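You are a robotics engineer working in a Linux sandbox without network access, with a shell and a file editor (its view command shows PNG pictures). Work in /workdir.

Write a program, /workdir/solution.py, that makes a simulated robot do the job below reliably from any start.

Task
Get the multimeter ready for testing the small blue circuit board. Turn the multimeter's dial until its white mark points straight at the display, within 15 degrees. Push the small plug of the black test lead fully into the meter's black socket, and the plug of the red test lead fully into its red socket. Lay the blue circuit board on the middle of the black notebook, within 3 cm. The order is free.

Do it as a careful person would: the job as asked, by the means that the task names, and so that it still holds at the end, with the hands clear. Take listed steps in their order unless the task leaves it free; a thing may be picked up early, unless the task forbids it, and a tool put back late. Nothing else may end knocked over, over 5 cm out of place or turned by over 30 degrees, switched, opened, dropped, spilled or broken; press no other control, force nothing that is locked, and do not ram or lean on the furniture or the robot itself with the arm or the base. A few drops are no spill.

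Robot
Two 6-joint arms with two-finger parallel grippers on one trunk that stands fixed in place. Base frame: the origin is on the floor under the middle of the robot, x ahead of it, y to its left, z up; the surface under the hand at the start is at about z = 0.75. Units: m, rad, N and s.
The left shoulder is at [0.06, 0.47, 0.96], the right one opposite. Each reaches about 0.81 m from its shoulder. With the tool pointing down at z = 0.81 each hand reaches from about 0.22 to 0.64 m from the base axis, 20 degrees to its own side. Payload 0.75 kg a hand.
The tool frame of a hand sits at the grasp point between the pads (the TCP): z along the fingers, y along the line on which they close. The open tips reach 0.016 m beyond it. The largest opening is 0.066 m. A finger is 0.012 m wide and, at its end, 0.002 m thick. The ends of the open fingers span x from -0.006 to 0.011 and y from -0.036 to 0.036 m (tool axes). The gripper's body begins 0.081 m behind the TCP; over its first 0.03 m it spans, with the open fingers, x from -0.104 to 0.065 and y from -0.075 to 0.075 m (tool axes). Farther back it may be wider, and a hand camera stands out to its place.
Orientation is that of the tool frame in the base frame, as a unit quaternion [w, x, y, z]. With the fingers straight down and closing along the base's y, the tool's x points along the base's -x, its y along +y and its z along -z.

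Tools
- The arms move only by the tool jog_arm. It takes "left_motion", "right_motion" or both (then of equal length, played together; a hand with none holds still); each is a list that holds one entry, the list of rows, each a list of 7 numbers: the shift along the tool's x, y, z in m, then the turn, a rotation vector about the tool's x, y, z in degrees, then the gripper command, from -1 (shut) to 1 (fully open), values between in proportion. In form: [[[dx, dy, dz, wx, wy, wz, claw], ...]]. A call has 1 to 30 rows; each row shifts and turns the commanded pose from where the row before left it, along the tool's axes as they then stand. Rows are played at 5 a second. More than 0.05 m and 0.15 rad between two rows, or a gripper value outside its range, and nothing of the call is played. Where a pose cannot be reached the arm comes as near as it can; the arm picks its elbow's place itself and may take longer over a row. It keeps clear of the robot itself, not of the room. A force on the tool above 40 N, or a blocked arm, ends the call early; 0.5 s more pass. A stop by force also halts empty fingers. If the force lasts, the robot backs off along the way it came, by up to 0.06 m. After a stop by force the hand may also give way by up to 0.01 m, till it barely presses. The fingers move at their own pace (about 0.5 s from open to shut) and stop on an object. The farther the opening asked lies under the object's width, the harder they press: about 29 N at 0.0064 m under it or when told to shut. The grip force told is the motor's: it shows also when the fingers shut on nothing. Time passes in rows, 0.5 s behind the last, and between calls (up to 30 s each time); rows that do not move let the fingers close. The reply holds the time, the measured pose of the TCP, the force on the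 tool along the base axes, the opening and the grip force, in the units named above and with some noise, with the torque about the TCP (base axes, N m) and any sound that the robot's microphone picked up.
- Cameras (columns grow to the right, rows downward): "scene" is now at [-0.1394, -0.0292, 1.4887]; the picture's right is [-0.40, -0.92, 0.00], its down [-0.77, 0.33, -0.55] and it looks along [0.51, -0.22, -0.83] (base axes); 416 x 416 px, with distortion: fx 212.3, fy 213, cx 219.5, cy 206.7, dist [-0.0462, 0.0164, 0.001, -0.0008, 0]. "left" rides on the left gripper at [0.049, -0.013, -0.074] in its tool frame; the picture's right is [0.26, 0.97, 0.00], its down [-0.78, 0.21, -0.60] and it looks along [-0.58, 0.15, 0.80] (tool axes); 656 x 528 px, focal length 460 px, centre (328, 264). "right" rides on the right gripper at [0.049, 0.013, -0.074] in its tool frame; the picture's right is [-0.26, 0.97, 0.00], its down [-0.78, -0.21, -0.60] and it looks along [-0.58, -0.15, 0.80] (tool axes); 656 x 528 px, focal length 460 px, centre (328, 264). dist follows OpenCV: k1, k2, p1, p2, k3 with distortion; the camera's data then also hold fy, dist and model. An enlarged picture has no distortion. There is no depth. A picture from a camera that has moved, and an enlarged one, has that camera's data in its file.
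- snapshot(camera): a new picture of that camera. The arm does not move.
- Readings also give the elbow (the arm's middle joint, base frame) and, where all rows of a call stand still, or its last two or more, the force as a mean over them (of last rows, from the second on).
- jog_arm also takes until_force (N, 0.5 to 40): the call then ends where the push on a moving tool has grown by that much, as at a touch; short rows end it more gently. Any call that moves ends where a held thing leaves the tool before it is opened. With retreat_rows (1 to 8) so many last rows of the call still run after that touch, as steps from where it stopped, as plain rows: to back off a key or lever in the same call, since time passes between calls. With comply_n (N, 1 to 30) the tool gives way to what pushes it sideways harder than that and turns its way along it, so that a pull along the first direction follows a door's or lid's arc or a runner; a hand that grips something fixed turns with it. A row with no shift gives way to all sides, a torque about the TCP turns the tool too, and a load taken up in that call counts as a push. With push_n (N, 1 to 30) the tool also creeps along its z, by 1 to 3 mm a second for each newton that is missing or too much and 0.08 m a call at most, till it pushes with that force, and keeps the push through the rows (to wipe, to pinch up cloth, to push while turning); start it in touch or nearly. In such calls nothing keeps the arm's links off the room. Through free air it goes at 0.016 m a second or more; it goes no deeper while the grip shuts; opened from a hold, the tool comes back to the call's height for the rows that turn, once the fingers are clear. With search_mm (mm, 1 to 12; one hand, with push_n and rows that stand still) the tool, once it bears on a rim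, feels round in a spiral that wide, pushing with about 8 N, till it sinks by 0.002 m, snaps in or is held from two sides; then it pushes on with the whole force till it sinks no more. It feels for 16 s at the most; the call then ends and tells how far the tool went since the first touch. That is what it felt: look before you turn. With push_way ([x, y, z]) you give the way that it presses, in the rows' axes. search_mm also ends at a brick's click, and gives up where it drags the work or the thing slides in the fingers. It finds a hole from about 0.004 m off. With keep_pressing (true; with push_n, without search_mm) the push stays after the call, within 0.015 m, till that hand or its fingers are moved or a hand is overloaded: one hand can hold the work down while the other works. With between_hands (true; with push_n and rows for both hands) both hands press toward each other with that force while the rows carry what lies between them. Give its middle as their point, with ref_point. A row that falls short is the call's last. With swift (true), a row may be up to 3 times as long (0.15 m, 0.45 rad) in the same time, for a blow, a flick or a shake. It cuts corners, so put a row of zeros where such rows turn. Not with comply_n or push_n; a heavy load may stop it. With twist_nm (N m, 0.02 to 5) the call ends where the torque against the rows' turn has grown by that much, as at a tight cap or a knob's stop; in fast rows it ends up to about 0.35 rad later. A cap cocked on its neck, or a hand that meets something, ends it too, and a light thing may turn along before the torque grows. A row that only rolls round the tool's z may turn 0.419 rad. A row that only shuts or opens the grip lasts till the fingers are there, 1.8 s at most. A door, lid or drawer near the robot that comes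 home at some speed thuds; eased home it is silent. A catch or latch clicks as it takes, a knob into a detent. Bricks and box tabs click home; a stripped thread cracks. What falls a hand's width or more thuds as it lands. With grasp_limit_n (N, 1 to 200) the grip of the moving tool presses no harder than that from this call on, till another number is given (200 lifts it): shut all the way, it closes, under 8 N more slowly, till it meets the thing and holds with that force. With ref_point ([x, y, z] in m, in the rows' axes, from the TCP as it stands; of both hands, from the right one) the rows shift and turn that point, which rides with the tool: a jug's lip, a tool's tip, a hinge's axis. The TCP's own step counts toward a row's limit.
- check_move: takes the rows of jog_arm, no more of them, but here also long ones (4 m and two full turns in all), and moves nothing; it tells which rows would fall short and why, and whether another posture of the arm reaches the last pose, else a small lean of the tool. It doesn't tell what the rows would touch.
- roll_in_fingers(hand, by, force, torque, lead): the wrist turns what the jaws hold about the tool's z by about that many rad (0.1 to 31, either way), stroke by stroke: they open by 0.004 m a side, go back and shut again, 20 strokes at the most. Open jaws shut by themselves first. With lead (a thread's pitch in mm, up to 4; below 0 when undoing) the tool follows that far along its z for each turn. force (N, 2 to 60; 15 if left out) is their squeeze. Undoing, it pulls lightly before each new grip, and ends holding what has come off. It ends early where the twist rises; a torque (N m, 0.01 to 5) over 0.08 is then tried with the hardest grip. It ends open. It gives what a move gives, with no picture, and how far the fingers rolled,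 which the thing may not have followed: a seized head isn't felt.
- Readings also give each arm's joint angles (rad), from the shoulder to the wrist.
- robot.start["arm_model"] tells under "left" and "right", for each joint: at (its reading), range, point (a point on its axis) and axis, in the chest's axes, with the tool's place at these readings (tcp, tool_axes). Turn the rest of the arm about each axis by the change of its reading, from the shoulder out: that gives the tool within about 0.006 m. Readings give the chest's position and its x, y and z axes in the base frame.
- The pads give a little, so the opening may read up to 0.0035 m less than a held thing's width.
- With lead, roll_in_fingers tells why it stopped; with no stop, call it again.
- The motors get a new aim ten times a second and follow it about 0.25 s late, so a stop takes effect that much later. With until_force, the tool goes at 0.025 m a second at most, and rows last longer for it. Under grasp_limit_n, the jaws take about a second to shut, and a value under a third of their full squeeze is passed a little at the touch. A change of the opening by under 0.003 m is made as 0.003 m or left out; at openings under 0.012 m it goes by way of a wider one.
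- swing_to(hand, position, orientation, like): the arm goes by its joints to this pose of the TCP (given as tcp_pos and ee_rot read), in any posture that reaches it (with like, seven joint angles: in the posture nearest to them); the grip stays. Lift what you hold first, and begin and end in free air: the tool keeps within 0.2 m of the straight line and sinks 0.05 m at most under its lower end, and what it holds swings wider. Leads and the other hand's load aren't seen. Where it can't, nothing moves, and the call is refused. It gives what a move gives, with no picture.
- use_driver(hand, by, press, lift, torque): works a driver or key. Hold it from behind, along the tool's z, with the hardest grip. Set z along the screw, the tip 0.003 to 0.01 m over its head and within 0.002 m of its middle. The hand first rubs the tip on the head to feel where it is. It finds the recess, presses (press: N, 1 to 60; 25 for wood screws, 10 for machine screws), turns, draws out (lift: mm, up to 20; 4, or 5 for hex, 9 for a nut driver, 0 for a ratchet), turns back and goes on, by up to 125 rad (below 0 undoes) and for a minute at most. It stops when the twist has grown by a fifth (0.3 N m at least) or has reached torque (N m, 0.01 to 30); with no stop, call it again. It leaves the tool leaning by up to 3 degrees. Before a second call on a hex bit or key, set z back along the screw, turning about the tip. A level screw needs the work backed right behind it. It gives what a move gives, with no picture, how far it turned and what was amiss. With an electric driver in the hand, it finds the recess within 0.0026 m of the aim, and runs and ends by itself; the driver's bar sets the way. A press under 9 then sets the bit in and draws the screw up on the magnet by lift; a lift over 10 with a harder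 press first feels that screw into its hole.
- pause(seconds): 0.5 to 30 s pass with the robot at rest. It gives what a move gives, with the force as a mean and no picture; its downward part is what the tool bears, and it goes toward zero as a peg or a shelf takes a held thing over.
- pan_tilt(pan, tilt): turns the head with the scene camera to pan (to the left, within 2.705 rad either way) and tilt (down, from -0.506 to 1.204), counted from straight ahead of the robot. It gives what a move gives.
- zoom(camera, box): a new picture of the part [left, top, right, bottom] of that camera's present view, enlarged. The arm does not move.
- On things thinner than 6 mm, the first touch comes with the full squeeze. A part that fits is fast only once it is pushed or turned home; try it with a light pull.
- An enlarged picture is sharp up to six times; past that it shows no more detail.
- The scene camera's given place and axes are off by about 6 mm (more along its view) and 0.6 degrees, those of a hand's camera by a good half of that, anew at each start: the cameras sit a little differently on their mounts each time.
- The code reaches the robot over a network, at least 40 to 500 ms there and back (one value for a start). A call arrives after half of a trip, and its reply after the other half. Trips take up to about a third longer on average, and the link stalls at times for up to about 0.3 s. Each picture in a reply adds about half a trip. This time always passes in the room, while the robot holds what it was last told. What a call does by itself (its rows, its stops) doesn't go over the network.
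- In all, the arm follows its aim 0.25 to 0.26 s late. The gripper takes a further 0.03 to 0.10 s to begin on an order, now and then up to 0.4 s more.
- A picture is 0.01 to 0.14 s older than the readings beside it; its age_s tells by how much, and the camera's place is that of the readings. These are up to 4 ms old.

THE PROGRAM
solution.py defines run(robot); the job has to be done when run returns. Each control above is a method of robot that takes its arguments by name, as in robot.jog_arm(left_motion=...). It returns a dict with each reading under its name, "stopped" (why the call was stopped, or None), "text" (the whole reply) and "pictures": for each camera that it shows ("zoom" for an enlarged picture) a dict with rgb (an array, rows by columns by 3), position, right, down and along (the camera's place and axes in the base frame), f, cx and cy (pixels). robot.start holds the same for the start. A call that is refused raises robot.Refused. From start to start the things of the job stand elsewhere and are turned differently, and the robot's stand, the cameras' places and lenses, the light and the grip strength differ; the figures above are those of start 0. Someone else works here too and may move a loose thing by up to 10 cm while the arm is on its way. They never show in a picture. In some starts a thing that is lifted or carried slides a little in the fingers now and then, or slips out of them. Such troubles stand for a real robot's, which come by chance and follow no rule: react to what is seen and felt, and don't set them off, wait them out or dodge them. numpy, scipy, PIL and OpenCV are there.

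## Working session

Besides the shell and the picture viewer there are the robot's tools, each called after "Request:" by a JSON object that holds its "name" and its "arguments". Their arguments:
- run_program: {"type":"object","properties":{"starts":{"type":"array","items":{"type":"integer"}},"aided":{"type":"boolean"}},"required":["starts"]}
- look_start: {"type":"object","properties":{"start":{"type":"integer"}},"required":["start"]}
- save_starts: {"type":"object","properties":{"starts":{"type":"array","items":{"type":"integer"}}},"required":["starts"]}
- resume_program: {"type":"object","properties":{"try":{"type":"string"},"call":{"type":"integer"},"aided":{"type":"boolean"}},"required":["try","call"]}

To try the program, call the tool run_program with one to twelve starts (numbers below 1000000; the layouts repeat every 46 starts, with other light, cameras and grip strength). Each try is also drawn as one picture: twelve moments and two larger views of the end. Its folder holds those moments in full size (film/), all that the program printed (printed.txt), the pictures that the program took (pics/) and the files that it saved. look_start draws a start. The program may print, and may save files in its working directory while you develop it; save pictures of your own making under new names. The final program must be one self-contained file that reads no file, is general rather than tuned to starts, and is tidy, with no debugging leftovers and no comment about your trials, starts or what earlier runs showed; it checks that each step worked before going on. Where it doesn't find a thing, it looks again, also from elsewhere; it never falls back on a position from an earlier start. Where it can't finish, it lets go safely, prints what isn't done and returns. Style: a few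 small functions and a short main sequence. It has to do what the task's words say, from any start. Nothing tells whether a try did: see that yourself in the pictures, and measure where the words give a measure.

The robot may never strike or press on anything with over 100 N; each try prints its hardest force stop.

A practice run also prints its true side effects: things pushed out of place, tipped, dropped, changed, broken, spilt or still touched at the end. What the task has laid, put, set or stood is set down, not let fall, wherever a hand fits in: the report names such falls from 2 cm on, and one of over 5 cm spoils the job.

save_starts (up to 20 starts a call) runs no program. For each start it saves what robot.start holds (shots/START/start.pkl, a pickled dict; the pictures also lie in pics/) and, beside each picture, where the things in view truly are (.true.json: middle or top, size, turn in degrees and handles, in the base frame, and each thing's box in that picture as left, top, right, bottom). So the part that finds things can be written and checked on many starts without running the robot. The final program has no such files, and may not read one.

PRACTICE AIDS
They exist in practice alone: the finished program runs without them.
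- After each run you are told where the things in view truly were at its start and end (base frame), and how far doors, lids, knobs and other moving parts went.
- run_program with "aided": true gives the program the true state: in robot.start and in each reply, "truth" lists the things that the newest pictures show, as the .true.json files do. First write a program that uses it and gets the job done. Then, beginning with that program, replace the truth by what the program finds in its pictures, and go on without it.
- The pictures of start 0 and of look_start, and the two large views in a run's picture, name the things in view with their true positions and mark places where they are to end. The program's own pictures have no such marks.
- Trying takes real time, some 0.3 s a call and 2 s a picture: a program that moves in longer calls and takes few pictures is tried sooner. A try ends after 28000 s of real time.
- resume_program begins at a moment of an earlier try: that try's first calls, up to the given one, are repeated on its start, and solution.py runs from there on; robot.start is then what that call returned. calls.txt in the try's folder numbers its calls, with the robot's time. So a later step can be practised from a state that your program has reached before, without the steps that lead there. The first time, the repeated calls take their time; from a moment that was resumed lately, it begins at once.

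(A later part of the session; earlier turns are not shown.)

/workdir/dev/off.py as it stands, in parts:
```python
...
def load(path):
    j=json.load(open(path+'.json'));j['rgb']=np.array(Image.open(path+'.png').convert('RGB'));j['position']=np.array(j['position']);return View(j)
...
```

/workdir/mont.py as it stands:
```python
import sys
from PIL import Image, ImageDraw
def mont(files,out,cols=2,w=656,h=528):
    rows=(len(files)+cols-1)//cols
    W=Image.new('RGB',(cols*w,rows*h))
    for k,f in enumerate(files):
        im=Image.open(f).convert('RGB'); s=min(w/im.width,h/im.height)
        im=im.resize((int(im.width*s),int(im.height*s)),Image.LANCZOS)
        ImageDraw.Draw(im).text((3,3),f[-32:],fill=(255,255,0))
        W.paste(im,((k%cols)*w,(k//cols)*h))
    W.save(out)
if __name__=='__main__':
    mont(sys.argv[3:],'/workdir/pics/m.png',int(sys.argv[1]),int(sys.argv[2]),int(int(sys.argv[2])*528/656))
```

```bash
cd /workdir && cat dev/bench.py dev/dial.py dev/board.py dev/xlib.py dev/e14.py; cat runs/023_start0/log.txt
```

```text
def overhead(robot):
    """The desk from the head's camera, stitched into one view from straight above."""
    robot.pan_tilt(pan=0.0, tilt=0.98)
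    whole = View(robot.snapshot(camera="scene")["pictures"]["scene"])
    plane, half = frame([0.5, 0, DESK]), (0.4, 0.6)
    mosaic = whole.plan(plane, half, MM)[0]
    for x, y, angle in [(0.58, -0.05, 0.27), (0.33, 0.14, 0.21), (0.33, -0.14, 0.21)]:
        middle = whole.project([x, y, DESK])
        corners = np.int32([*(middle - angle * whole.f), *(middle + angle * whole.f)]).tolist()
        image, seen = View(robot.zoom(camera="scene", box=corners)["pictures"]["zoom"]).plan(plane, half, MM)
        mosaic[seen] = image[seen]
    x, y, z = apply(inverse(plane), whole.pose[:3, 3]) / MM
    return View(dict(rgb=mosaic, position=whole.pose[:3, 3], right=[1, 0, 0], down=[0, -1, 0], along=[0, 0, -1],
                     f=z, cx=half[0] / MM + x, cy=half[1] / MM - y))


def tall_things(view):
    """Blocks round the dark things on the desk that are too wide to be the notebook."""
    plane, pitch = frame([0.57, 0, DESK]), 5 * MM
    image, _ = view.plan(plane, (0.32, 0.58), pitch)
    disc = cv2.getStructuringElement(cv2.MORPH_ELLIPSE, (37, 37))
    dark = cv2.morphologyEx(np.uint8(shade_of(image, "black") > 0.5), cv2.MORPH_OPEN, disc)
    blocks = []
    for left, top, width, height, _ in cv2.connectedComponentsWithStats(dark)[2][1:]:
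        middle = apply(plane, plan_point(image, (left + width / 2, top + height / 2), pitch))
        blocks.append((frame(middle), np.array([width * pitch / 2, height * pitch / 2, 0.4])))
    return blocks


class Bench:
    """The two arms and what is known of the desk."""

    def __init__(self, robot):
        self.robot = robot
        self.arms = [Arm(robot, "left"), Arm(robot, "right")]
        self.face = Face()
        self.meter, self.tall = None, []

    @property
    def blocks(self):
        blocks = [(frame([0, 0, DESK - 1]), np.array([2, 2, 1.01])),
                  (frame([PLATE_EDGE - 0.5, 0, DESK]), np.array([0.5, 0.7, PLATE_TOP - DESK]))]
        if self.meter is not None:
            blocks += [(self.meter @ frame([0, 4 * MM, -0.05]), np.array([0.034, 0.063, 0.05])),
                       (self.meter @ frame([0, -0.015, 0]), np.array([0.016, 0.035, 0.012]))]
        return blocks + self.tall

    def park(self, arm):
        side = np.sign(arm.shoulder[1])
        home = frame([0.25, 0.32 * side, 1.0]) @ downward(-45 * side)
        if norm(arm.pose[:3, 3] - home[:3, 3]) > 0.03:
            arm.travel(home, self.blocks)

    def survey(self):
        """Takes both arms out of the way and finds the multimeter from above."""
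        for arm in self.arms:
            self.park(arm)
        view = overhead(self.robot)
        self.tall = tall_things(view)
        score, meter = spot_meter(view, frame([0.4, 0, FACE_Z]), 0.22, range(0, 360, 5))
        trace("survey", round(score, 2), show(meter), [(np.round(b[:2, 3] - h[:2], 2), np.round(b[:2, 3] + h[:2], 2)) for b, h in self.tall])
        keep("survey", view, T=meter)
        if score < 0.32:
            raise Trouble("the multimeter was not found")
        self.meter = meter
        return view

    def sight(self, view):
        """The meter's pose in a hand's view, or None."""
        pose, agree = self.face.track(view, self.meter)
        if agree < 15:
            likeness = spot_meter(view, self.meter, 0.04, range(-12, 13, 4), (-0.014, 0, 0.014))[1]
            pose, agree = max((pose, agree), self.face.track(view, likeness), key=lambda found: found[1])
        trace("sight", agree, show(pose))
        keep("sight", view, T=pose, n=agree)
        return pose if agree >= 11 else None

    def take(self, arm):
        """Clears the desk for one arm; at its first use, measures its errors on the multimeter."""
        self.park(self.arms[arm is self.arms[0]])
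        if arm.calibrated:
            return
        arm.grip(OPENING)
        arm.offsets, arm.mount = np.zeros(6), np.zeros(3)
        poses = arm.viewpoints(self.meter[:3, 3], self.blocks, 0.18)
        joints, unlike = np.array([arm.joints_for(pose) for pose in poses]), np.full(len(poses), np.inf)
        anchor, sights, views = level([*self.meter[:2, 3], FACE_Z], heading(self.meter)), [], []
        while len(sights) < 4:
            if len(views) >= min(len(poses), len(sights) + 3):
                raise Trouble("the multimeter is not where it was seen")
            arm.travel(poses[np.argmax(unlike)], self.blocks)
            unlike = np.minimum(unlike, norm((joints - joints[np.argmax(unlike)]) * [1, 1, 1, 1, 1, 0.5]))
            views.append(arm.look())
            seen = self.sight(views[-1])
            if seen is not None:
                sights.append((arm.q, inverse(arm.pose) @ seen))
                self.meter = arm.fit_offsets(sights, anchor)
        arm.fit_mount(views)
        self.meter, arm.calibrated = arm.fit_offsets(sights, anchor), True

    def see_meter(self, arm, point=None, zoom=1.0):
        """Measures the multimeter anew from where the hand is, and gives the picture."""
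        view = arm.look(point, zoom)
        seen = self.sight(view)
        if seen is None:
            raise Trouble("the multimeter is not where it was seen")
        self.meter = seen
        return view

    def face_meter(self, arm):
        arm.travel(arm.viewpoints(self.meter[:3, 3], self.blocks, 0.16)[0], self.blocks)
        return self.see_meter(arm)


def dial_grips(bench, arm, mark):
    """Poses that hold the dial's bar and can roll it to the display, the most upright first."""
    roll = np.radians(wrap(mark - 90)) * arm.sense
    bar = bench.meter @ level([0, 0, 5 * MM], mark)
    for lean, flip in product(range(0, 30, 4), (0, 180)):
        outward = arm.bearing(bar[:3, 3])
        pose = frame(bar[:3, 3]) @ downward(outward, lean) @ turn("z", outward - heading(bar) + flip)
        pose = pose @ frame([0, 0, -TIP[2]])
        poses = [raised(pose, 0.03), pose, pose @ turn("z", mark - 90)]
        joints = [arm.joints_for(each) for each in poses]
        if all(q is not None and arm.slack(each) > 0 and arm.clearance(each, bench.blocks) > 0.015
               for q, each in zip(joints, poses)) and abs(joints[2][5] - joints[1][5] - roll) < 0.1:
            yield lean + abs(joints[1][5] + roll / 2), pose


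def turn_dial(bench):
    """Turns the dial till its white mark is seen to point at the display."""
    arm = min(bench.arms, key=lambda arm: norm(arm.shoulder - bench.meter[:3, 3]))
    bench.take(arm)
    for _ in range(4):
        view = bench.face_meter(arm)
        mark = mark_direction(view, bench.meter)
        if mark is None:
            raise Trouble("the dial's mark does not show")
        if abs(mark - 90) < 8:
            return
        pose = min(dial_grips(bench, arm, mark), key=lambda grip: grip[0])[1]
        on_meter = inverse(bench.meter) @ pose
        arm.travel(raised(pose, 0.025), bench.blocks)
        bench.see_meter(arm)
        arm.grip(0.022)
        arm.settle(bench.meter @ on_meter)
        arm.grip(0)
        tell(arm, "dial shut");save(arm.look().rgb, "shut")
        roll = np.radians(wrap(mark - 90)) * np.array([0, 0, 0, 0, 0, arm.sense])
        arm.play(np.linspace(arm.aim, arm.aim + roll, 21))
        tell(arm, "dial turned");save(arm.look().rgb, "turned")
        arm.grip(0.022)
        arm.glide(raised(arm.pose, 0.025))
        arm.grip(OPENING)
    raise Trouble("the dial does not turn")


def board_and_notebook(bench):
    view = bench.survey()
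    likeness, notebook = spot_body(view, "dark", frame([0.55, 0, DESK]), NOTEBOOK, yawed(4, 180), 0.28, 3 * MM)
    if likeness < 0.6:
        raise Trouble("the notebook was not found")
    likeness, board = spot_body(view, "blue", frame([0.45, 0, DESK]), BOARD, yawed(10, 180), 0.35, 1.5 * MM)
    trace("board", round(likeness, 2), show(board), "notebook", show(notebook))
    if likeness < 0.4:
        raise Trouble("the blue board was not found")
    if gap(board[:3, 3], [(notebook, np.array([0.0775, 0.105, 0.01]))]) < 0:
        board = frame(view.on_plane(view.project(board[:3, 3]), raised(np.eye(4), COVER)) + COVER * UP, board[:3, :3])
    return board, raised(notebook, COVER - DESK)


def see_board(arm, guess, reach):
    view = arm.look()
    score, board = spot_body(view, "blue", guess, BOARD, yawed(4, 180), reach, 0.7 * MM, arm.fingers)
    trace("see board", round(score, 2), show(board))
    keep("board", view, P=board, parts="BOARD")
    if score < 0.45:
        raise Trouble("the blue board is not where it was seen")
    return board, view


def pinch(place, yaw, tilt):
    """The tool's pose with the lowest corner of the fingertips at the height of a place."""
    return frame(place + 5 * MM * np.sin(np.radians(abs(tilt))) * UP) @ downward(yaw, tilt) @ frame(-TIP)


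def board_grips(bench, arm, board, view):
    """Costs, poses and widths for taking the board by two edges that nothing lies against."""
    for quarter, tilt, along in product(range(4), (15, 0, 28), (0, -8 * MM, 8 * MM)):
        side, width = board @ turn("z", 90 * quarter) @ frame([along, 0, 0]), (32 * MM, 42 * MM)[quarter % 2]
        pose = pinch(side[:3, 3], heading(side), tilt)
        if arm.reaches(pose, bench.blocks) and arm.reaches(raised(pose, 0.03), bench.blocks):
            clutter = 0
            for sign in (1, -1):
                image, seen = view.plan(side @ frame([0, sign * (width / 2 + 7 * MM), 0]), (7 * MM, 5 * MM), MM)
                clutter += np.mean(np.where(seen, image[..., 1] < 0.55 * np.percentile(view.rgb[..., 1], 70), 0.2))
            outward = abs(wrap(heading(side) - arm.bearing(side[:3, 3])))
            yield 4 * clutter + abs(tilt - 15) / 50 + outward / 400 + 15 * abs(along), pose, width


def lay_board(bench):
    """Lays the blue board on the notebook, till it is seen to lie in the middle."""
    for _ in range(4):
        board, notebook = board_and_notebook(bench)
        way = notebook[:3, 3] - board[:3, 3]
        if norm(way[:2]) < 0.02:
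            return
        arm = min(bench.arms, key=lambda arm: norm(arm.shoulder - notebook[:3, 3]) + norm(arm.shoulder - board[:3, 3]))
        bench.take(arm)
        arm.travel(arm.viewpoints(board[:3, 3], bench.blocks, 0.17)[0], bench.blocks)
        board, view = see_board(arm, board, 0.025)
        cost, pose, width = min(board_grips(bench, arm, board, view), key=lambda grip: grip[0])
        held, target = inverse(pose) @ board, board[:3, 3] + way
        trace("grip", cost, show(pose), width)
        arm.travel(raised(pose, 0.03), bench.blocks)
        again = see_board(arm, board, 0.008)[0]
        pose = frame(again[:3, 3] - board[:3, 3]) @ pose
        arm.grip(width + 0.012)
        arm.settle(raised(pose, 0.01), 1.5 * MM)
        arm.glide(raised(pose, -2 * MM))
        tell(arm, "board down");save(arm.look().rgb, "down")
        arm.grip(0)
        tell(arm, "board shut");save(arm.look().rgb, "shut")
        arm.glide(raised(arm.pose, 0.03))
        tell(arm, "board lifted");save(arm.look().rgb, "lifted")
        for tilt in range(15, 40, 4):
            pose = pinch(target, arm.bearing(target), tilt)
            pose = frame((target - apply(pose @ held, [0, 0, 0])) * [1, 1, 0]) @ pose
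            if arm.slack(pose) > 0:
                break
        pose = raised(arm.lifted(pose, 0), 0)
        trace("place", tilt, show(pose), arm.slack(pose))
        arm.travel(arm.lifted(raised(pose, 0.025), 0), bench.blocks, 0.6)
        tell(arm, "board over");save(arm.look().rgb, "over")
        arm.glide(pose)
        tell(arm, "board laid");save(arm.look().rgb, "laid")
        arm.grip(width + 0.012)
        arm.glide(arm.lifted(raised(arm.pose, 0.03), 0))
        arm.grip(OPENING)
    raise Trouble("the board does not stay in the notebook's middle")


import pickle
from PIL import Image
np.set_printoptions(suppress=True,linewidth=200)
N=[0]
LOG=[]
def trace(*w):
    LOG.append(' '.join(str(x) for x in w));open('log.txt','a').write(LOG[-1]+'\n')
def save(img,tag):
    N[0]+=1;Image.fromarray(np.clip(img,0,255).astype(np.uint8)).save(f'd{N[0]:02d}_{tag}.png')
def keep(tag,v,**k):
    N[0]+=1;trace('keep',N[0],tag)
    pickle.dump(dict(tag=tag,n_=N[0],rgb=v.rgb.astype(np.uint8),pose=v.pose,f=v.f,centre=v.centre,**k),open('views.pkl','ab'))
def truth(r,name):
    return [t for t in r['truth'] if t['name']==name]
def tell(a,tag):
    r=a.reply
    trace(tag,r['stopped'],show(a.pose),a.force,r[a.name+'_ft_torque'],r[a.name+'_width'],r[a.name+'_gripper_force'],[l for l in r['text'].split('\n') if not l.startswith(('left','right','chest','head','clock','truth'))])
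def checkpoint(tag,bench,**k):
    arms=[{n:v for n,v in a.__dict__.items() if n not in('robot','reply','lens')}|{'lensd':a.lens.__dict__} for a in bench.arms]
    pickle.dump((arms,{n:v for n,v in bench.__dict__.items() if n not in('robot','arms','face')},bench.face.__dict__,k),open(f'ck_{tag}.pkl','wb'));trace('checkpoint',tag,[a.reply.get('clock') for a in bench.arms])
def restore(robot,path):
    st,b,f,k=pickle.load(open(path,'rb'));bench=Bench.__new__(Bench);bench.__dict__.update(b);bench.robot=robot;bench.arms=[]
    bench.face=Face.__new__(Face);bench.face.__dict__=f
    for s in st:
        a=Arm.__new__(Arm);a.lens=View.__new__(View);a.lens.__dict__=s.pop('lensd');a.__dict__.update(s);a.robot=robot;a.read(robot.start);bench.arms.append(a)
    return bench,k

def run(robot):
    bench=Bench(robot)
    try: lay_board(bench)
    except Trouble as t: print('TROUBLE',t)
    print('\n'.join(l for l in LOG if l.startswith(('board','see','grip','place')))[:2500])
  travel left 0.81 [ 250.  320. 1000.] yaw 135.0 z [ 0. -0. -1.]
  travel right 0.81 [ 250. -320. 1000.] yaw -135.0 z [ 0.  0. -1.]
survey 0.63 [363.1 -55.  776. ] yaw -95.0 z [0. 0. 1.] [(array([0.43, 0.27]), array([0.9 , 0.58]))]
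keep 1 survey
board 0.78 [ 315.  -175.5  750. ] yaw 70.0 z [0. 0. 1.] notebook [ 607. -150.  750.] yaw 88.0 z [0. 0. 1.]
  travel right 0.81 [370.1 -66.1 868.3] yaw -126.1 z [-0.202 -0.276 -0.94 ]
sight 45 [347.1 -41.7 768.6] yaw -99.7 z [ 0.028 -0.016  0.999]
keep 2 sight
offsets [-17.2  -9.8  -9.7 -31.6  15.4   2.2  -2.6  -1.2 -98.9] [0.1]
  travel right 0.81 [311.5 -60.9 853.5] yaw 125.6 z [ 0.249  0.341 -0.906]
sight 46 [371.2 -65.4 774.3] yaw -101.6 z [ 0.034 -0.02   0.999]
keep 3 sight
offsets [  6.9  -4.  -20.2 -74.   16.9 -19.5  -1.6   2.1 -48. ] [5.2 5.6]
  travel right 0.81 [378.7 -84.1 863.2] yaw -17.9 z [ 0.249  0.341 -0.906]
sight 50 [353.8 -50.7 774.1] yaw -97.3 z [ 0.007 -0.005  1.   ]
keep 4 sight
offsets [ -9.    4.7 -37.4 -55.8  22.3 -61.1  -2.9   0.3 -30.9] [ 0.9 18.8  3.4]
```

```bash
cd /workdir && cat runs/023_start10/log.txt | cut -c1-220; ls runs/023_start10; python3 mont.py 3 520 runs/023_start10/d*.png; cat dev/e6.py dev/e5.py | head -130
```

```text
  travel left 0.81 [ 250.  320. 1000.] yaw 135.0 z [ 0. -0. -1.]
  travel right 0.81 [ 250. -320. 1000.] yaw -135.0 z [ 0.  0. -1.]
survey 0.58 [427.   6. 776.] yaw 90.0 z [0. 0. 1.] [(array([0.4, 0.3]), array([0.89, 0.58]))]
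keep 1 survey
board 0.63 [ 354.  -145.5  750. ] yaw 150.0 z [0. 0. 1.] notebook [643. -66. 750.] yaw 88.0 z [0. 0. 1.]
  travel right 0.81 [406.2 -40.4 913.8] yaw -127.6 z [-0.053 -0.069 -0.996]
sight 49 [427.9 -11.9 772.9] yaw 95.2 z [0.02  0.019 1.   ]
keep 2 sight
offsets [ 17.7  -1.9  -4.2  -2.8 -22.   -2.1  -4.5   0.8 109.9] [0.1]
  travel right 0.81 [375.6   1.4 853.8] yaw 124.1 z [ 0.258  0.335 -0.906]
sight 41 [431.9   3.9 779.3] yaw 96.3 z [-0.029  0.     1.   ]
keep 3 sight
offsets [ 22.3 -10.2  13.2  -1.8 -24.2  73.7  -7.3   2.   41.9] [1.1 2. ]
  travel right 0.81 [441.5 -23.8 863.2] yaw -19.4 z [ 0.258  0.335 -0.906]
sight 48 [425.2  -2.5 775.6] yaw 92.3 z [-0.003 -0.     1.   ]
keep 4 sight
offsets [ 22.8  -9.5  11.2  -2.1 -21.8  82.2  -7.6   2.1  33.7] [1.1 2.2 0.5]
  travel right 0.81 [394.5 -55.6 838.1] yaw -127.6 z [ 0.258  0.335 -0.906]
sight 40 [423.5  -1.4 776.3] yaw 91.9 z [0.006 0.002 1.   ]
keep 5 sight
offsets [ 22.2  -7.4   7.8  -0.9 -21.7  82.4  -7.    1.8  32.5] [1.  2.5 0.6 1.2]
mount right [-0.8  0.1 -1.5] [0.72 0.72 0.72 0.73 0.72]
offsets [ 22.2   0.2  -1.4  -1.  -19.3  79.3  -6.    1.2  35.5] [1.1 2.2 0.9 1. ]
  travel right 0.81 [ 360.7 -155.9  832.6] yaw -132.2 z [-0.23  -0.253 -0.94 ]
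see board 0.75 [ 352.6 -150.4  750. ] yaw -34.0 z [0. 0. 1.]
keep 6 board
grip 0.14082802259823834 [ 356.3 -145.   767.5] yaw -124.0 z [ 0.145  0.215 -0.966] 0.042
  travel right 0.81 [ 356.3 -145.   797.5] yaw -124.0 z [ 0.145  0.215 -0.966]
see board 0.67 [ 354. -149.  750.] yaw -34.0 z [0. 0. 1.]
keep 7 board
   glide [  1.1  46.6   7.2   7.4 -57.9  -4.7] [1.2 2.  1.2] [ 1.8  8.5 10.7 -1.2 -5.3  2.1]
   glide [-0.7 -0.5  5.7 -1.8 -0.3 -4.2] [3.1 0.9 2.5] [  1.4 -27.9   9.1  -0.3  -3.3  -0.7]
   glide [ 3.9  3.1  4.1 -0.8  1.7 -7. ] [-0.  1. -0.] [ 1.5  6.9  8.6 -2.  -4.3  4.1]
   glide [ -1.   28.5   4.2   3.9 -33.1   2. ] [1.5 1.5 3.2] [-0.1 13.7  8.3 -3.2 -7.7 -0.6]
board down None [ 359.1 -142.1  768.7] yaw -124.4 z [ 0.148  0.22  -0.964] [ 1.3  1.3 12.6] [-0.08, 0.74, 0.1] 0.0541 0.5 []
board shut None [ 356.6 -139.9  768.6] yaw -124.2 z [ 0.148  0.221 -0.964] [ 0.3  3.4 11.1] [-0.2, 0.64, -0.03] 0.0408 32.8 []
   glide [ -0.  -73.9  -5.3 -14.7  78.9  16.5] [ 2.9 -2.   1.1] [  0.3 -25.5  -5.6  -5.7   4.7   8.1]
board lifted None [ 359.4 -142.   799.7] yaw -124.4 z [ 0.153  0.226 -0.962] [ 0.5  1.6 -9.2] [0.14, -0.26, 0.01] 0.0408 33.4 []
place 39 [640.7 -71.5 780.3] yaw -145.5 z [ 0.519  0.356 -0.777] 0.011020889009151214
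  travel right 0.81 [640.7 -71.5 805.3] yaw -145.5 z [ 0.519  0.356 -0.777]
board over None [640.4 -68.6 811.5] yaw -145.2 z [ 0.52   0.362 -0.774] [-25.4 -16.2   3.6] [0.26, -0.27, -0.01] 0.0408 32.8 []
   glide [ -3.   52.    1.   -3.9 -47.5   5.8] [2.5 4.7 4.4] [ -2.9   3.   28.1 -12.1  -6.4   0.7]
board laid None [643.1 -67.  784.7] yaw -146.1 z [ 0.525  0.368 -0.767] [-10.2  -5.5   7.6] [0.26, -0.06, -0.08] 0.0408 33.0 []
   glide [ -0.  -54.2   5.3  -0.4  48.9   0.5] [ -1.6  -3.  -13.2] [  0.1 -54.   24.3  -8.2 -20.8   2.3]
  travel right 0.81 [ 250. -320. 1000.] yaw -135.0 z [ 0.  0. -1.]
survey 0.58 [427.   6. 776.] yaw 90.0 z [0. 0. 1.] [(array([0.4, 0.3]), array([0.89, 0.58]))]
keep 13 survey
board 0.81 [657. -69. 750.] yaw 130.0 z [0. 0. 1.] notebook [643. -66. 750.] yaw 88.0 z [0. 0. 1.]
calls.txt
d08_down.png
d09_shut.png
d10_lifted.png
d11_over.png
d12_laid.png
film
film.png
log.txt
pics
printed.txt
solution.py
views.pkl

def run(robot):
    arms=[Arm(robot,'left'),Arm(robot,'right')]
    d=truth(robot.start,'range dial')[0];m=truth(robot.start,'multimeter')[0];p=truth(robot.start,'test lead plug')[0]
    T0=level([*d['pivot'][:2],FACE_Z],m['yaw'])
    for a in arms: park(a)
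    a=arms[0];colour='red'
    T,F=calibrate(a,T0);trace(show(T))
    P=level([*p['centre'][:2],DESK],p['yaw']+180)@frame([-0.006,0,0])
    tilt=20
    def grasp(P): return level(P[:3,3],heading(P))@frame([0,0,0.007])@downward(180,tilt)@frame(-TIP)
    a.travel(grasp(P)@frame([0,0,-0.05]));P=see_plug(a,colour,P,3,'far')
    a.grip(0.03)
    a.travel(grasp(P)@frame([0,0,-0.025]));a.glide(grasp(P)@frame([0,0,-0.015]));P=see_plug(a,colour,P,3,'near')
    a.settle(grasp(P),1*MM,3);P=see_plug(a,colour,P,4,'at');a.settle(grasp(P),1*MM,3)
    H=inverse(a.pose)@P;trace('H',show(H))
    a.grip(0);tell(a,'shut');H=see_held(a,colour,H,'shut')
    a.glide(frame([0,0,0.045])@a.pose);tell(a,'lifted');H=see_held(a,colour,H,'lifted')
    def goal(T,h,yaw=90): return T@level(SOCKETS[colour]+[0,0,h],yaw)@inverse(H)
    a.travel(goal(T,0.02));v=a.look();T,n=F.track(v,T);trace(n,show(T));save(v.rgb,'over');keep('over',v,T=T)
    a.settle(goal(T,0.004),1*MM,4);v=a.look();T,n=F.track(v,T);trace(n,show(T));see_held(a,colour,H,'above')
    a.settle(goal(T,0.003),.7*MM,4);v=a.look();T,n=F.track(v,T);trace(n,show(inverse(T@frame(SOCKETS[colour]))@a.pose@H))
    a.play([a.command]);checkpoint('above',arms,T=T,F=F,H=H)
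    way=(-H[:3,2]).tolist()
    a.play([a.command]*5,push_n=25,push_way=way,search_mm=5);tell(a,'search');trace(a.reply['text'])
    v=a.look();T1,n=F.track(v,T);H1=see_held(a,colour,H,'push');trace(n,'meter',show(T1),'plug',show(inverse(T1@frame(SOCKETS[colour]))@a.pose@H))
    save(v.rgb,'pushed')
    a.command=a.told
    a.grip(0.02);a.glide(frame([0,0,0.05])@a.pose);a.grip(0.066)
    save(a.look(apply(T,SOCKETS[colour]),3).rgb,'end')
    r=robot.snapshot(camera='left');trace(truth(r,'test lead plug'),truth(r,'multimeter'))


import pickle
from PIL import Image
np.set_printoptions(suppress=True,linewidth=200)
N=[0]
def save(img,tag):
    N[0]+=1;Image.fromarray(np.clip(img,0,255).astype(np.uint8)).save(f'd{N[0]:02d}_{tag}.png')
VIEWS=[]
def keep(tag,v,**k):
    VIEWS.append(dict(tag=tag,rgb=v.rgb.astype(np.uint8),pose=v.pose,f=v.f,centre=v.centre,**k));pickle.dump(VIEWS,open('views.pkl','wb'))
def truth(r,name):
    return [t for t in r['truth'] if t['name']==name]
def park(a):
    s=1 if a.name=='left' else -1
    a.travel(frame([0.25,0.30*s,1.0])@downward(-45*s))
def calibrate(a,T0):
    F=Face(meter_sketch(FACE_HALF,FACE_PITCH))
    sh=a.points[1];b=np.degrees(np.arctan2(T0[1,3]-sh[1],T0[0,3]-sh[0]));out=np.array([np.cos(np.radians(b)),np.sin(np.radians(b)),0])
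    S=[];V=[]
    for dy,tilt in [(60,-10),(0,-10),(-60,-10),(-40,15),(0,15),(40,15)]:
        for back in np.arange(0,0.12,0.01):
            g=frame(T0[:3,3]-back*out)@downward(b+dy,tilt)@frame([0.045,0,-0.09])
            if a.joints_for(g) is not None: break
        a.travel(g);v=a.look();V.append(v);s,T=spot_meter(v,T0);T,n=F.track(v,T)
        trace(dy,tilt,back,round(s,2),n)
        if n>=8: S.append((a.q,a.told,inverse(a.pose)@T,v,T,n))
    a.mount=a.find_mount(V)
    best=max(S,key=lambda s:s[5]);F=Face(best[3].plan(best[4],FACE_HALF,FACE_PITCH)[0])
    a.offsets,T=a.find_offsets([(q,told,frame(a.mount)@seen) for q,told,seen,*_ in S],T0)
    return T,F
def see_plug(a,colour,guess,zoom,tag):
    v=a.look(apply(guess,[0.004,0,0.008]),zoom);sh=shade_of(v.rgb,colour)
    f=spot_body(v,sh,guess[:3,3],PLUG,STANCES[:1],range(0,360,12),0.03,0.002)
    hid=[apply(a.pose,p) for p in finger_parts(a.width)]
    P,fit=fit_outline(v,sh,f[0][1],PLUG,[.003,.003,.001,.05,.05,.2],np.array([2,1.2,.7,.5])*MM,hid)
    trace(tag,round(f[0][0],2),round(fit,2),show(P));save(draw(v,P,PLUG,hid),tag);keep(tag,v,P=P,tool=a.pose,width=a.width,colour=colour)
    return P
def see_held(a,colour,H,tag,zoom=4):
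    P=a.pose@H
    v=a.look(apply(P,[0.002,0,0.006]),zoom);sh=shade_of(v.rgb,colour)
    hid=[apply(a.pose,p) for p in finger_parts(a.width)]
    P,fit=fit_outline(v,sh,P,PLUG,[.002,.001,.002,.02,.1,.1],np.array([2,1.2,.7,.5])*MM,hid)
    H=inverse(a.pose)@P
    trace(tag,round(fit,2),'in hand',show(H),'width',a.width);save(draw(v,P,PLUG,hid),tag);keep(tag,v,P=P,tool=a.pose,width=a.width,colour=colour)
    return H
def tell(a,tag):
    r=a.reply
    trace(tag,r['stopped'],show(a.pose),a.force,r[a.name+'_width'],r[a.name+'_gripper_force'],[l for l in r['text'].split('\n') if not l.startswith(('left','right','chest','head','clock'))])
def run(robot):
    arms=[Arm(robot,'left'),Arm(robot,'right')]
    d=truth(robot.start,'range dial')[0];m=truth(robot.start,'multimeter')[0];p=truth(robot.start,'test lead plug')[0]
    T0=level([*d['pivot'][:2],FACE_Z],m['yaw'])
    for a in arms: park(a)
    a=arms[0];colour='red'
    T,F=calibrate(a,T0);trace(show(T))
    P=level([*p['centre'][:2],DESK],p['yaw']+180)@frame([-0.006,0,0])
    tilt=20
    def grasp(P): return level(P[:3,3],heading(P))@frame([0,0,0.007])@downward(180,tilt)@frame(-TIP)
    a.travel(grasp(P)@frame([0,0,-0.05]));P=see_plug(a,colour,P,3,'far')
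    a.grip(0.03)
    a.travel(grasp(P)@frame([0,0,-0.025]));a.glide(grasp(P)@frame([0,0,-0.015]));P=see_plug(a,colour,P,3,'near')
    a.settle(grasp(P));P=see_plug(a,colour,P,4,'at');a.settle(grasp(P))
    H=inverse(a.pose)@P;trace('H',show(H))
    a.grip(0);tell(a,'shut');H=see_held(a,colour,H,'shut')
    a.glide(frame([0,0,0.045])@a.pose);tell(a,'lifted');H=see_held(a,colour,H,'lifted')
    b=arms[1]
    b.travel(frame(a.pose[:3,3]+[-0.03,-0.17,0.04])@downward(80,40));save(b.look(a.pose[:3,3]-[0,0,.02],3).rgb,'side')
    park(b)
    def goal(T,h,yaw=90): return T@level(SOCKETS[colour]+[0,0,h],yaw)@inverse(H)
    a.travel(goal(T,0.02));v=a.look();T,n=F.track(v,T);trace(n,show(T));save(v.rgb,'over');keep('over',v,T=T)
    a.settle(goal(T,0.004));v=a.look();T,n=F.track(v,T);trace(n,show(T));H=see_held(a,colour,H,'above')
    a.settle(goal(T,0.003));v=a.look();T,n=F.track(v,T);trace(n,show(inverse(T@frame(SOCKETS[colour]))@a.pose@H))
    for h in (0,-0.003,-0.006,-0.01,-0.015,-0.02,-0.03,-0.04):
        dz=0.003 if h>-0.007 else 0.005
        if h==0: a.glide(goal(T,0))
        else: a.play([frame([0,0,-dz])@a.command])
        tell(a,f'push {h}')
        v=a.look();T1,n=F.track(v,T);H=see_held(a,colour,H,'push');trace(n,'meter',show(T1),'plug',show(inverse(T1@frame(SOCKETS[colour]))@a.pose@H))
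        if a.reply['stopped']: break
    a.grip(0.02);a.glide(frame([0,0,0.05])@a.pose);a.grip(0.066)
    save(a.look(apply(T,SOCKETS[colour]),3).rgb,'end')
    r=robot.snapshot(camera='left');trace(truth(r,'test lead plug'))
```

View /workdir/pics/m.png

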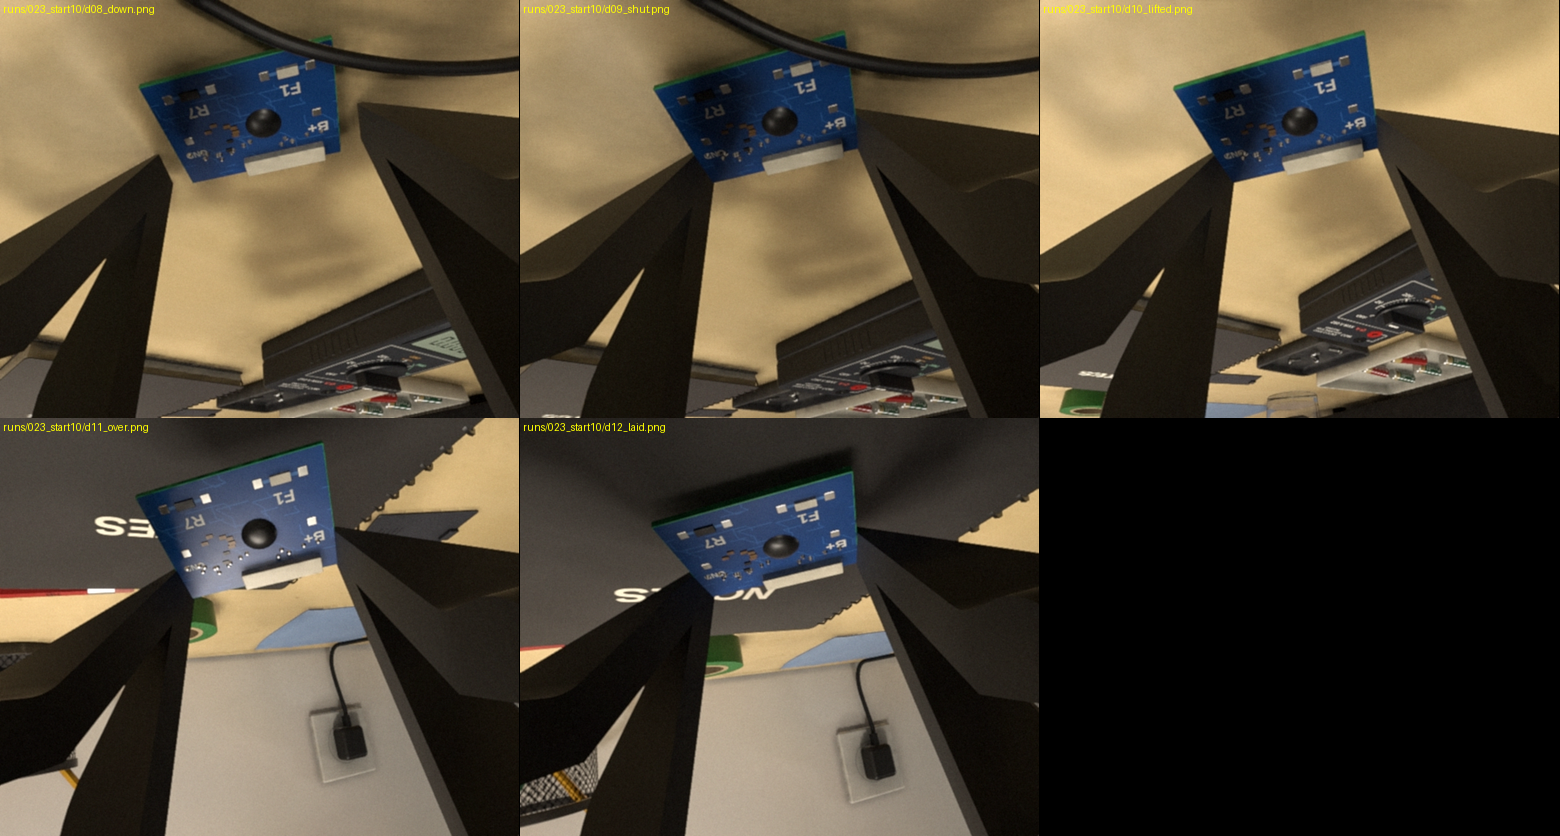

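```bash
cd /workdir && cat dev/e9.py dev/e10.py dev/e11.py dev/off.py; ls shots runs; cat a18.py; cat a25.py
```

```text
def run(robot):
    arms,k=restore(robot,'/workdir/runs/008_start1/ck_above.pkl');a=arms[0];T,F,H=k['T'],k['F'],k['H'];colour='red'
    a.leads=LEADS.copy()
    def spot(x,y,h): return apply(T,SOCKETS[colour]+np.array([x,y,h])*MM)
    def status(tag):
        nonlocal T
        T,n=F.track(a.look(),T)
        trace(tag,n,'meter',np.round(T[:3,3]*1e3,1),'plug',np.round((inverse(T@frame(SOCKETS[colour]))@a.pose@H)[:3,3]*1e3,1),a.force,heard(a))
    def go(x,y,h,tries=3):
        for _ in range(tries):
            if creep(a,H[:3,3],spot(x,y,h))<0.6*MM: break
        status(f'at {x} {y} {h}')
    status('start')
    for h in (3,5,7):
        go(0,0,h);go(3,0,h,2);go(0,0,h,2)
    for off in (5,4,3,2,1):
        go(off,0,12);go(off,0,5,2);go(off,0,1,1)
        base=leads_now(a)
        for f in (4,8,14):
            press(a,H[:3,3],-f*UP,base);status(f'   f {f}')
            if heard(a): return
        a.play([nudged(a.told,a.forward(a.q)[1]@a.leads.mean(0))])
        H=see_held(a,colour,H,'after')
def run(robot):
    global trace
    arms=[Arm(robot,'left'),Arm(robot,'right')];a=arms[0]
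    for b in arms: park(b)
    G=frame([0.42,0.02,0.85])@downward(-90,20)
    a.travel(G);a.glide(G)
    trace=lambda *w:None
    e=np.eye(6)
    W={'j6':lambda A:A+[A[-1]+0.025*e[5],A[-1]],'j6x2':lambda A:A+[A[-1]+0.025*e[5],A[-1]]*2,
       'sh':lambda A:A+[A[-1]-np.sign(A[-1][1]-a.q[1]+0.008)*0.006*e[1],A[-1]]*2}
    for w in W:
      a.wiggle=W[w]
      for mode in ('creep','glide'):
        rng=np.random.default_rng(0);R=[]
        for k in range(8):
            g=frame(rng.uniform(-4,4,3)*MM)@G;E=[]
            for _ in range(3):
                if mode=='creep': a.creep(TIP,apply(g,TIP))
                else: a.glide(g)
                E.append(np.round((apply(a.pose,TIP)-apply(g,TIP))*1e3,1))
            R.append(E)
        R=np.array(R);print(w,mode,np.round(np.sqrt((R**2).mean(0)),2).tolist(),abs(R).max((0,2)),np.round(a.leads*1e3,1).tolist())
def run(robot):
    arms=[Arm(robot,'left'),Arm(robot,'right')];a=arms[0]
    for b in arms: park(b)
    G=frame([0.42,0.02,0.85])@downward(-51,20)
    a.travel(G);a.glide(G);a.play([a.q+a.leads.mean(0)]*2);a.play([a.aim])
    q0=a.q.copy();C=a.forward(a.aim)[0]
    out=np.array([np.cos(np.radians(-51)),np.sin(np.radians(-51)),0]);side=np.cross(UP,out)
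    def go(tag,C):
        a.play([a.joints_for(C,a.aim)])
        trace(tag,np.round([a.force@out,a.force@side,a.force[2]],1),np.round((a.q-q0)*1e3).astype(int),np.round((a.aim-q0)*1e3,1))
    for k in range(4): go('rest',C)
    for k in range(12): C=frame(out*0.25*MM)@C;go('out',C)
    for k in range(12): C=frame(-out*0.25*MM)@C;go('in',C)
    for k in range(12): C=frame(UP*0.3*MM)@C;go('up',C)
    for k in range(16): C=C@turn('z',0.1);go('roll',C)
import pickle,glob,json,sys,time
from PIL import Image
np.set_printoptions(suppress=True,linewidth=200,precision=4)
def load(path):
    j=json.load(open(path+'.json'));j['rgb']=np.array(Image.open(path+'.png').convert('RGB'));j['position']=np.array(j['position']);return View(j)
def unpack(d):
    v=View.__new__(View);v.rgb=d['rgb'].astype(np.float32);v.pose=d['pose'];v.f=d['f'];v.centre=d['centre'];v.size=np.array(v.rgb.shape[1::-1]);return v
def sheet(ims,cols,w=480,out='/workdir/pics/m.png'):
    h=int(w*ims[0].shape[0]/ims[0].shape[1]);W=Image.new('RGB',(cols*w,h*((len(ims)+cols-1)//cols)))
    for k,im in enumerate(ims): W.paste(Image.fromarray(np.clip(im,0,255).astype(np.uint8)).resize((w,h),Image.LANCZOS),((k%cols)*w,(k//cols)*h))
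    W.save(out)
def views(run):
    f=open(run+'/views.pkl','rb');out=[]
    while True:
        try: d=pickle.load(f)
        except EOFError: return out
        out+=d if isinstance(d,list) else [d]
class Fake:
    def __init__(s,n=1): s.start=pickle.load(open(f'/workdir/shots/{n}/start.pkl','rb'))
runs:
002_start1
003_start1
004_start0
004_start2
004_start3
005_start2
005_start3
005_start7
006_start3
006_start7
007_start1
008_start1
009_start1
010_start1
011_start1
012_start1
013_start1
014_start1
015_start1
016_start1
016_start6
017_start1
018_start1
019_start0
019_start10
019_start11
019_start12
019_start13
019_start2
019_start3
019_start4
019_start5
019_start7
019_start8
019_start9
020_start1
020_start12
021_start1
021_start12
022_start1
022_start12
023_start0
023_start10

shots:
0
1
10
11
12
13
14
15
16
17
18
19
2
3
4
5
6
7
8
9
exec(''.join(open(f'dev/{n}.py').read() for n in ('geo','dbg','meter','shape','arm','plug','off')))
for run in sorted(glob.glob('runs/016_*')+glob.glob('runs/019_*')):
    V=pickle.load(open(run+'/views.pkl','rb'))
    T={}
    for d in V:
        for t in d.get('truth',[]):
            T.setdefault(t['name'],{})[tuple(np.round(t.get('centre',[0,0,0]),2))]=t
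    plugs=list(T['test lead plug'].values())
    print(run,[(p['centre'][:2],p['yaw']) for p in plugs])
    for tag in ('zoom','over'):
      for colour in ('red','black'):
        C=[];t0=time.time()
        for d in [d for d in V if d['tag']==tag][:4 if tag=='over' else 2]:
            hid=[apply(d['tool'],p) for p in finger_parts(0.066)] if tag=='over' else ()
            C+=plug_likenesses(unpack(d),colour,hid)
        C.sort(key=lambda e:-e[0])
        def lab(P): 
            k=[norm(P[:2,3]-p['centre'][:2])<0.025 for p in plugs]
            return '*' if any(k) else str(np.round(P[:2,3],2))
        print('  ',tag,colour,len(C),[f'{s:.2f}{lab(P)}' for s,P in C[:5]],round(time.time()-t0,1))
exec(''.join(open(f'dev/{n}.py').read() for n in ('geo','dbg','meter','shape','plug','arm','bench','dial','off')))
def mosaic(V):
    plane, half = frame([0.5, 0, DESK]), (0.4, 0.6);whole=unpack(V[0]);m=whole.plan(plane,half,MM)[0]
    for d in [d for d in V if d['tag']=='zoom'][::-1]:
        im,seen=unpack(d).plan(plane,half,MM);m[seen]=im[seen]
    x,y,z=apply(inverse(plane),whole.pose[:3,3])/MM
    return View(dict(rgb=m,position=whole.pose[:3,3],right=[1,0,0],down=[0,-1,0],along=[0,0,-1],f=z,cx=half[0]/MM+x,cy=half[1]/MM-y))
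def things(V):
    T={}
    for d in V[::-1]:
        for t in d.get('truth',[]): T.setdefault(t['name'],{})[tuple(np.round(t.get('centre',[0,0,0]),2))]=t
    return {k:list(v.values()) for k,v in T.items()}
if __name__=='__main__':
  ims=[]
  for run in sorted(glob.glob('runs/016_*')+glob.glob('runs/019_*')):
    V=views(run);v=mosaic(V);T=things(V);t=time.time()
    s,N=spot_body(v,'dark',frame([0.55,0,DESK]),NOTEBOOK,yawed(4,180),0.28,3*MM)
    s2,B=spot_body(v,'blue',frame([0.45,0,DESK]),BOARD,yawed(10,180),0.35,1.5*MM)
    n=T['notebook'][0];b=T['salvaged circuit board'][0]
    print(run,round(s,2),np.round((N[:2,3]-n['centre'][:2])*1e3),round(wrap(2*(heading(N)-n['yaw']))/2),'|',round(s2,2),np.round((B[:2,3]-b['centre'][:2])*1e3),round(wrap(2*(heading(B)-b['yaw']))/2),round(time.time()-t,1),[np.round(k[:2,3]-h[:2],2) for k,h in tall_things(v)],T.get('computer tower',[{}])[0].get('centre'),T.get('computer tower',[{}])[0].get('size'))
    ims.append(np.dstack([shade_of(v.rgb,c)*255 for c in ('red','dark','blue')])[200:1000])
  sheet(ims,5,380)
```

```bash
cd /workdir && python3 - <<'E'
import json,glob,numpy as np
np.set_printoptions(suppress=True,precision=3,linewidth=200)
for s in range(20):
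    seen={}
    for f in sorted(glob.glob(f'shots/{s}/pics/*.true.json')):
        d=json.load(open(f)); d=d if isinstance(d,list) else d.get('things',d)
        for t in d: seen[(t['name'],tuple(np.round(t.get('centre',t.get('top',[0,0,0])),3)))]=t
    if s==0: print([k[0] for k in seen]); print([t for k,t in seen.items() if 'plug' in k[0] or 'probe' in k[0] or 'lead' in k[0]])
    print(s,[(k[0][:14],np.array(k[1][:2]),round(t.get('yaw',0))) for k,t in seen.items() if k[0] in('multimeter','test lead plug') or 'notebook' in k[0] or 'blue' in k[0]])
E
```

```text
['range dial', 'multimeter', 'salvaged circuit board', 'notebook', 'test probe', 'small battery', 'case screw', 'case screw', 'power resistor', 'test lead', 'ruler', 'small battery', 'test lead', 'case screw', 'screw tray', 'small battery']
[{'name': 'test probe', 'centre': [0.348, 0.19, 0.755], 'size': [0.112, 0.013, 0.013], 'yaw': -90.0, 'tilt': 22, 'foot_top_z': [0.746, 0.765], 'box': [103, 225, 132, 236]}, {'name': 'test lead', 'centre': [0.27, -0.082, 0.753], 'corners': [[0.36, -0.269, 0.756], [0.196, 0.067, 0.752], [0.174, 0.06, 0.752], [0.348, -0.276, 0.759]], 'top_z': 0.761, 'box': [164, 190, 229, 246]}, {'name': 'test lead', 'centre': [0.244, 0.162, 0.743], 'corners': [[0.35, 0.311, 0.752], [0.313, 0.355, 0.752], [0.132, 0.043, 0.684], [0.194, 0.025, 0.76]], 'top_z': 0.761, 'box': [75, 235, 155, 258]}]
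0 [('multimeter', array([ 0.353, -0.048]), -95), ('notebook', array([ 0.59 , -0.138]), -90)]
1 [('multimeter', array([0.417, 0.069]), 4), ('test lead plug', array([ 0.38 , -0.029]), -94), ('notebook', array([ 0.583, -0.048]), -89)]
2 [('multimeter', array([ 0.37, -0.05]), -90), ('notebook', array([ 0.603, -0.176]), -180)]
3 [('test lead plug', array([ 0.408, -0.117]), 94), ('multimeter', array([ 0.276, -0.019]), 95), ('notebook', array([ 0.56, -0.13]), -90)]
4 [('test lead plug', array([ 0.408, -0.195]), 59), ('multimeter', array([0.297, 0.042]), -83), ('test lead plug', array([0.445, 0.1  ]), -105), ('notebook', array([ 0.609, -0.122]), 10)]
5 [('test lead plug', array([ 0.361, -0.161]), 60), ('multimeter', array([ 0.416, -0.017]), -20), ('test lead plug', array([0.284, 0.18 ]), 28), ('notebook', array([ 0.627, -0.116]), -112)]
6 [('multimeter', array([0.308, 0.132]), -29), ('notebook', array([0.52 , 0.014]), -92)]
7 [('multimeter', array([ 0.36 , -0.011]), 96), ('notebook', array([ 0.561, -0.112]), 84)]
8 [('test lead plug', array([ 0.384, -0.009]), 13), ('multimeter', array([0.348, 0.067]), 82), ('notebook', array([0.574, 0.005]), 92)]
9 [('multimeter', array([0.385, 0.041]), 168), ('notebook', array([ 0.59 , -0.097]), -78)]
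10 [('multimeter', array([ 0.428, -0.008]), 91), ('notebook', array([ 0.647, -0.083]), -91)]
11 [('multimeter', array([0.348, 0.103]), 76), ('notebook', array([ 0.563, -0.056]), 89)]
12 [('test lead plug', array([ 0.391, -0.122]), 53), ('multimeter', array([ 0.442, -0.007]), -1), ('test lead plug', array([0.297, 0.095]), 104), ('notebook', array([ 0.64 , -0.118]), 94)]
13 [('multimeter', array([ 0.416, -0.002]), 12), ('test lead plug', array([0.34 , 0.117]), -165), ('notebook', array([ 0.626, -0.076]), 14)]
14 [('multimeter', array([0.351, 0.096]), 7), ('notebook', array([ 0.583, -0.069]), -90)]
15 [('test lead plug', array([ 0.39 , -0.032]), -31), ('multimeter', array([0.391, 0.094]), -172), ('notebook', array([ 0.619, -0.065]), 1)]
16 [('multimeter', array([0.457, 0.07 ]), -21), ('test lead plug', array([0.36 , 0.056]), 179), ('notebook', array([ 0.632, -0.077]), -1)]
17 [('multimeter', array([ 0.377, -0.042]), -12), ('notebook', array([ 0.603, -0.114]), 174)]
18 [('multimeter', array([0.361, 0.085]), 33), ('notebook', array([ 0.579, -0.075]), 91)]
19 [('multimeter', array([0.359, 0.083]), 161), ('test lead plug', array([0.383, 0.191]), 154), ('notebook', array([ 0.593, -0.118]), -86)]
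```

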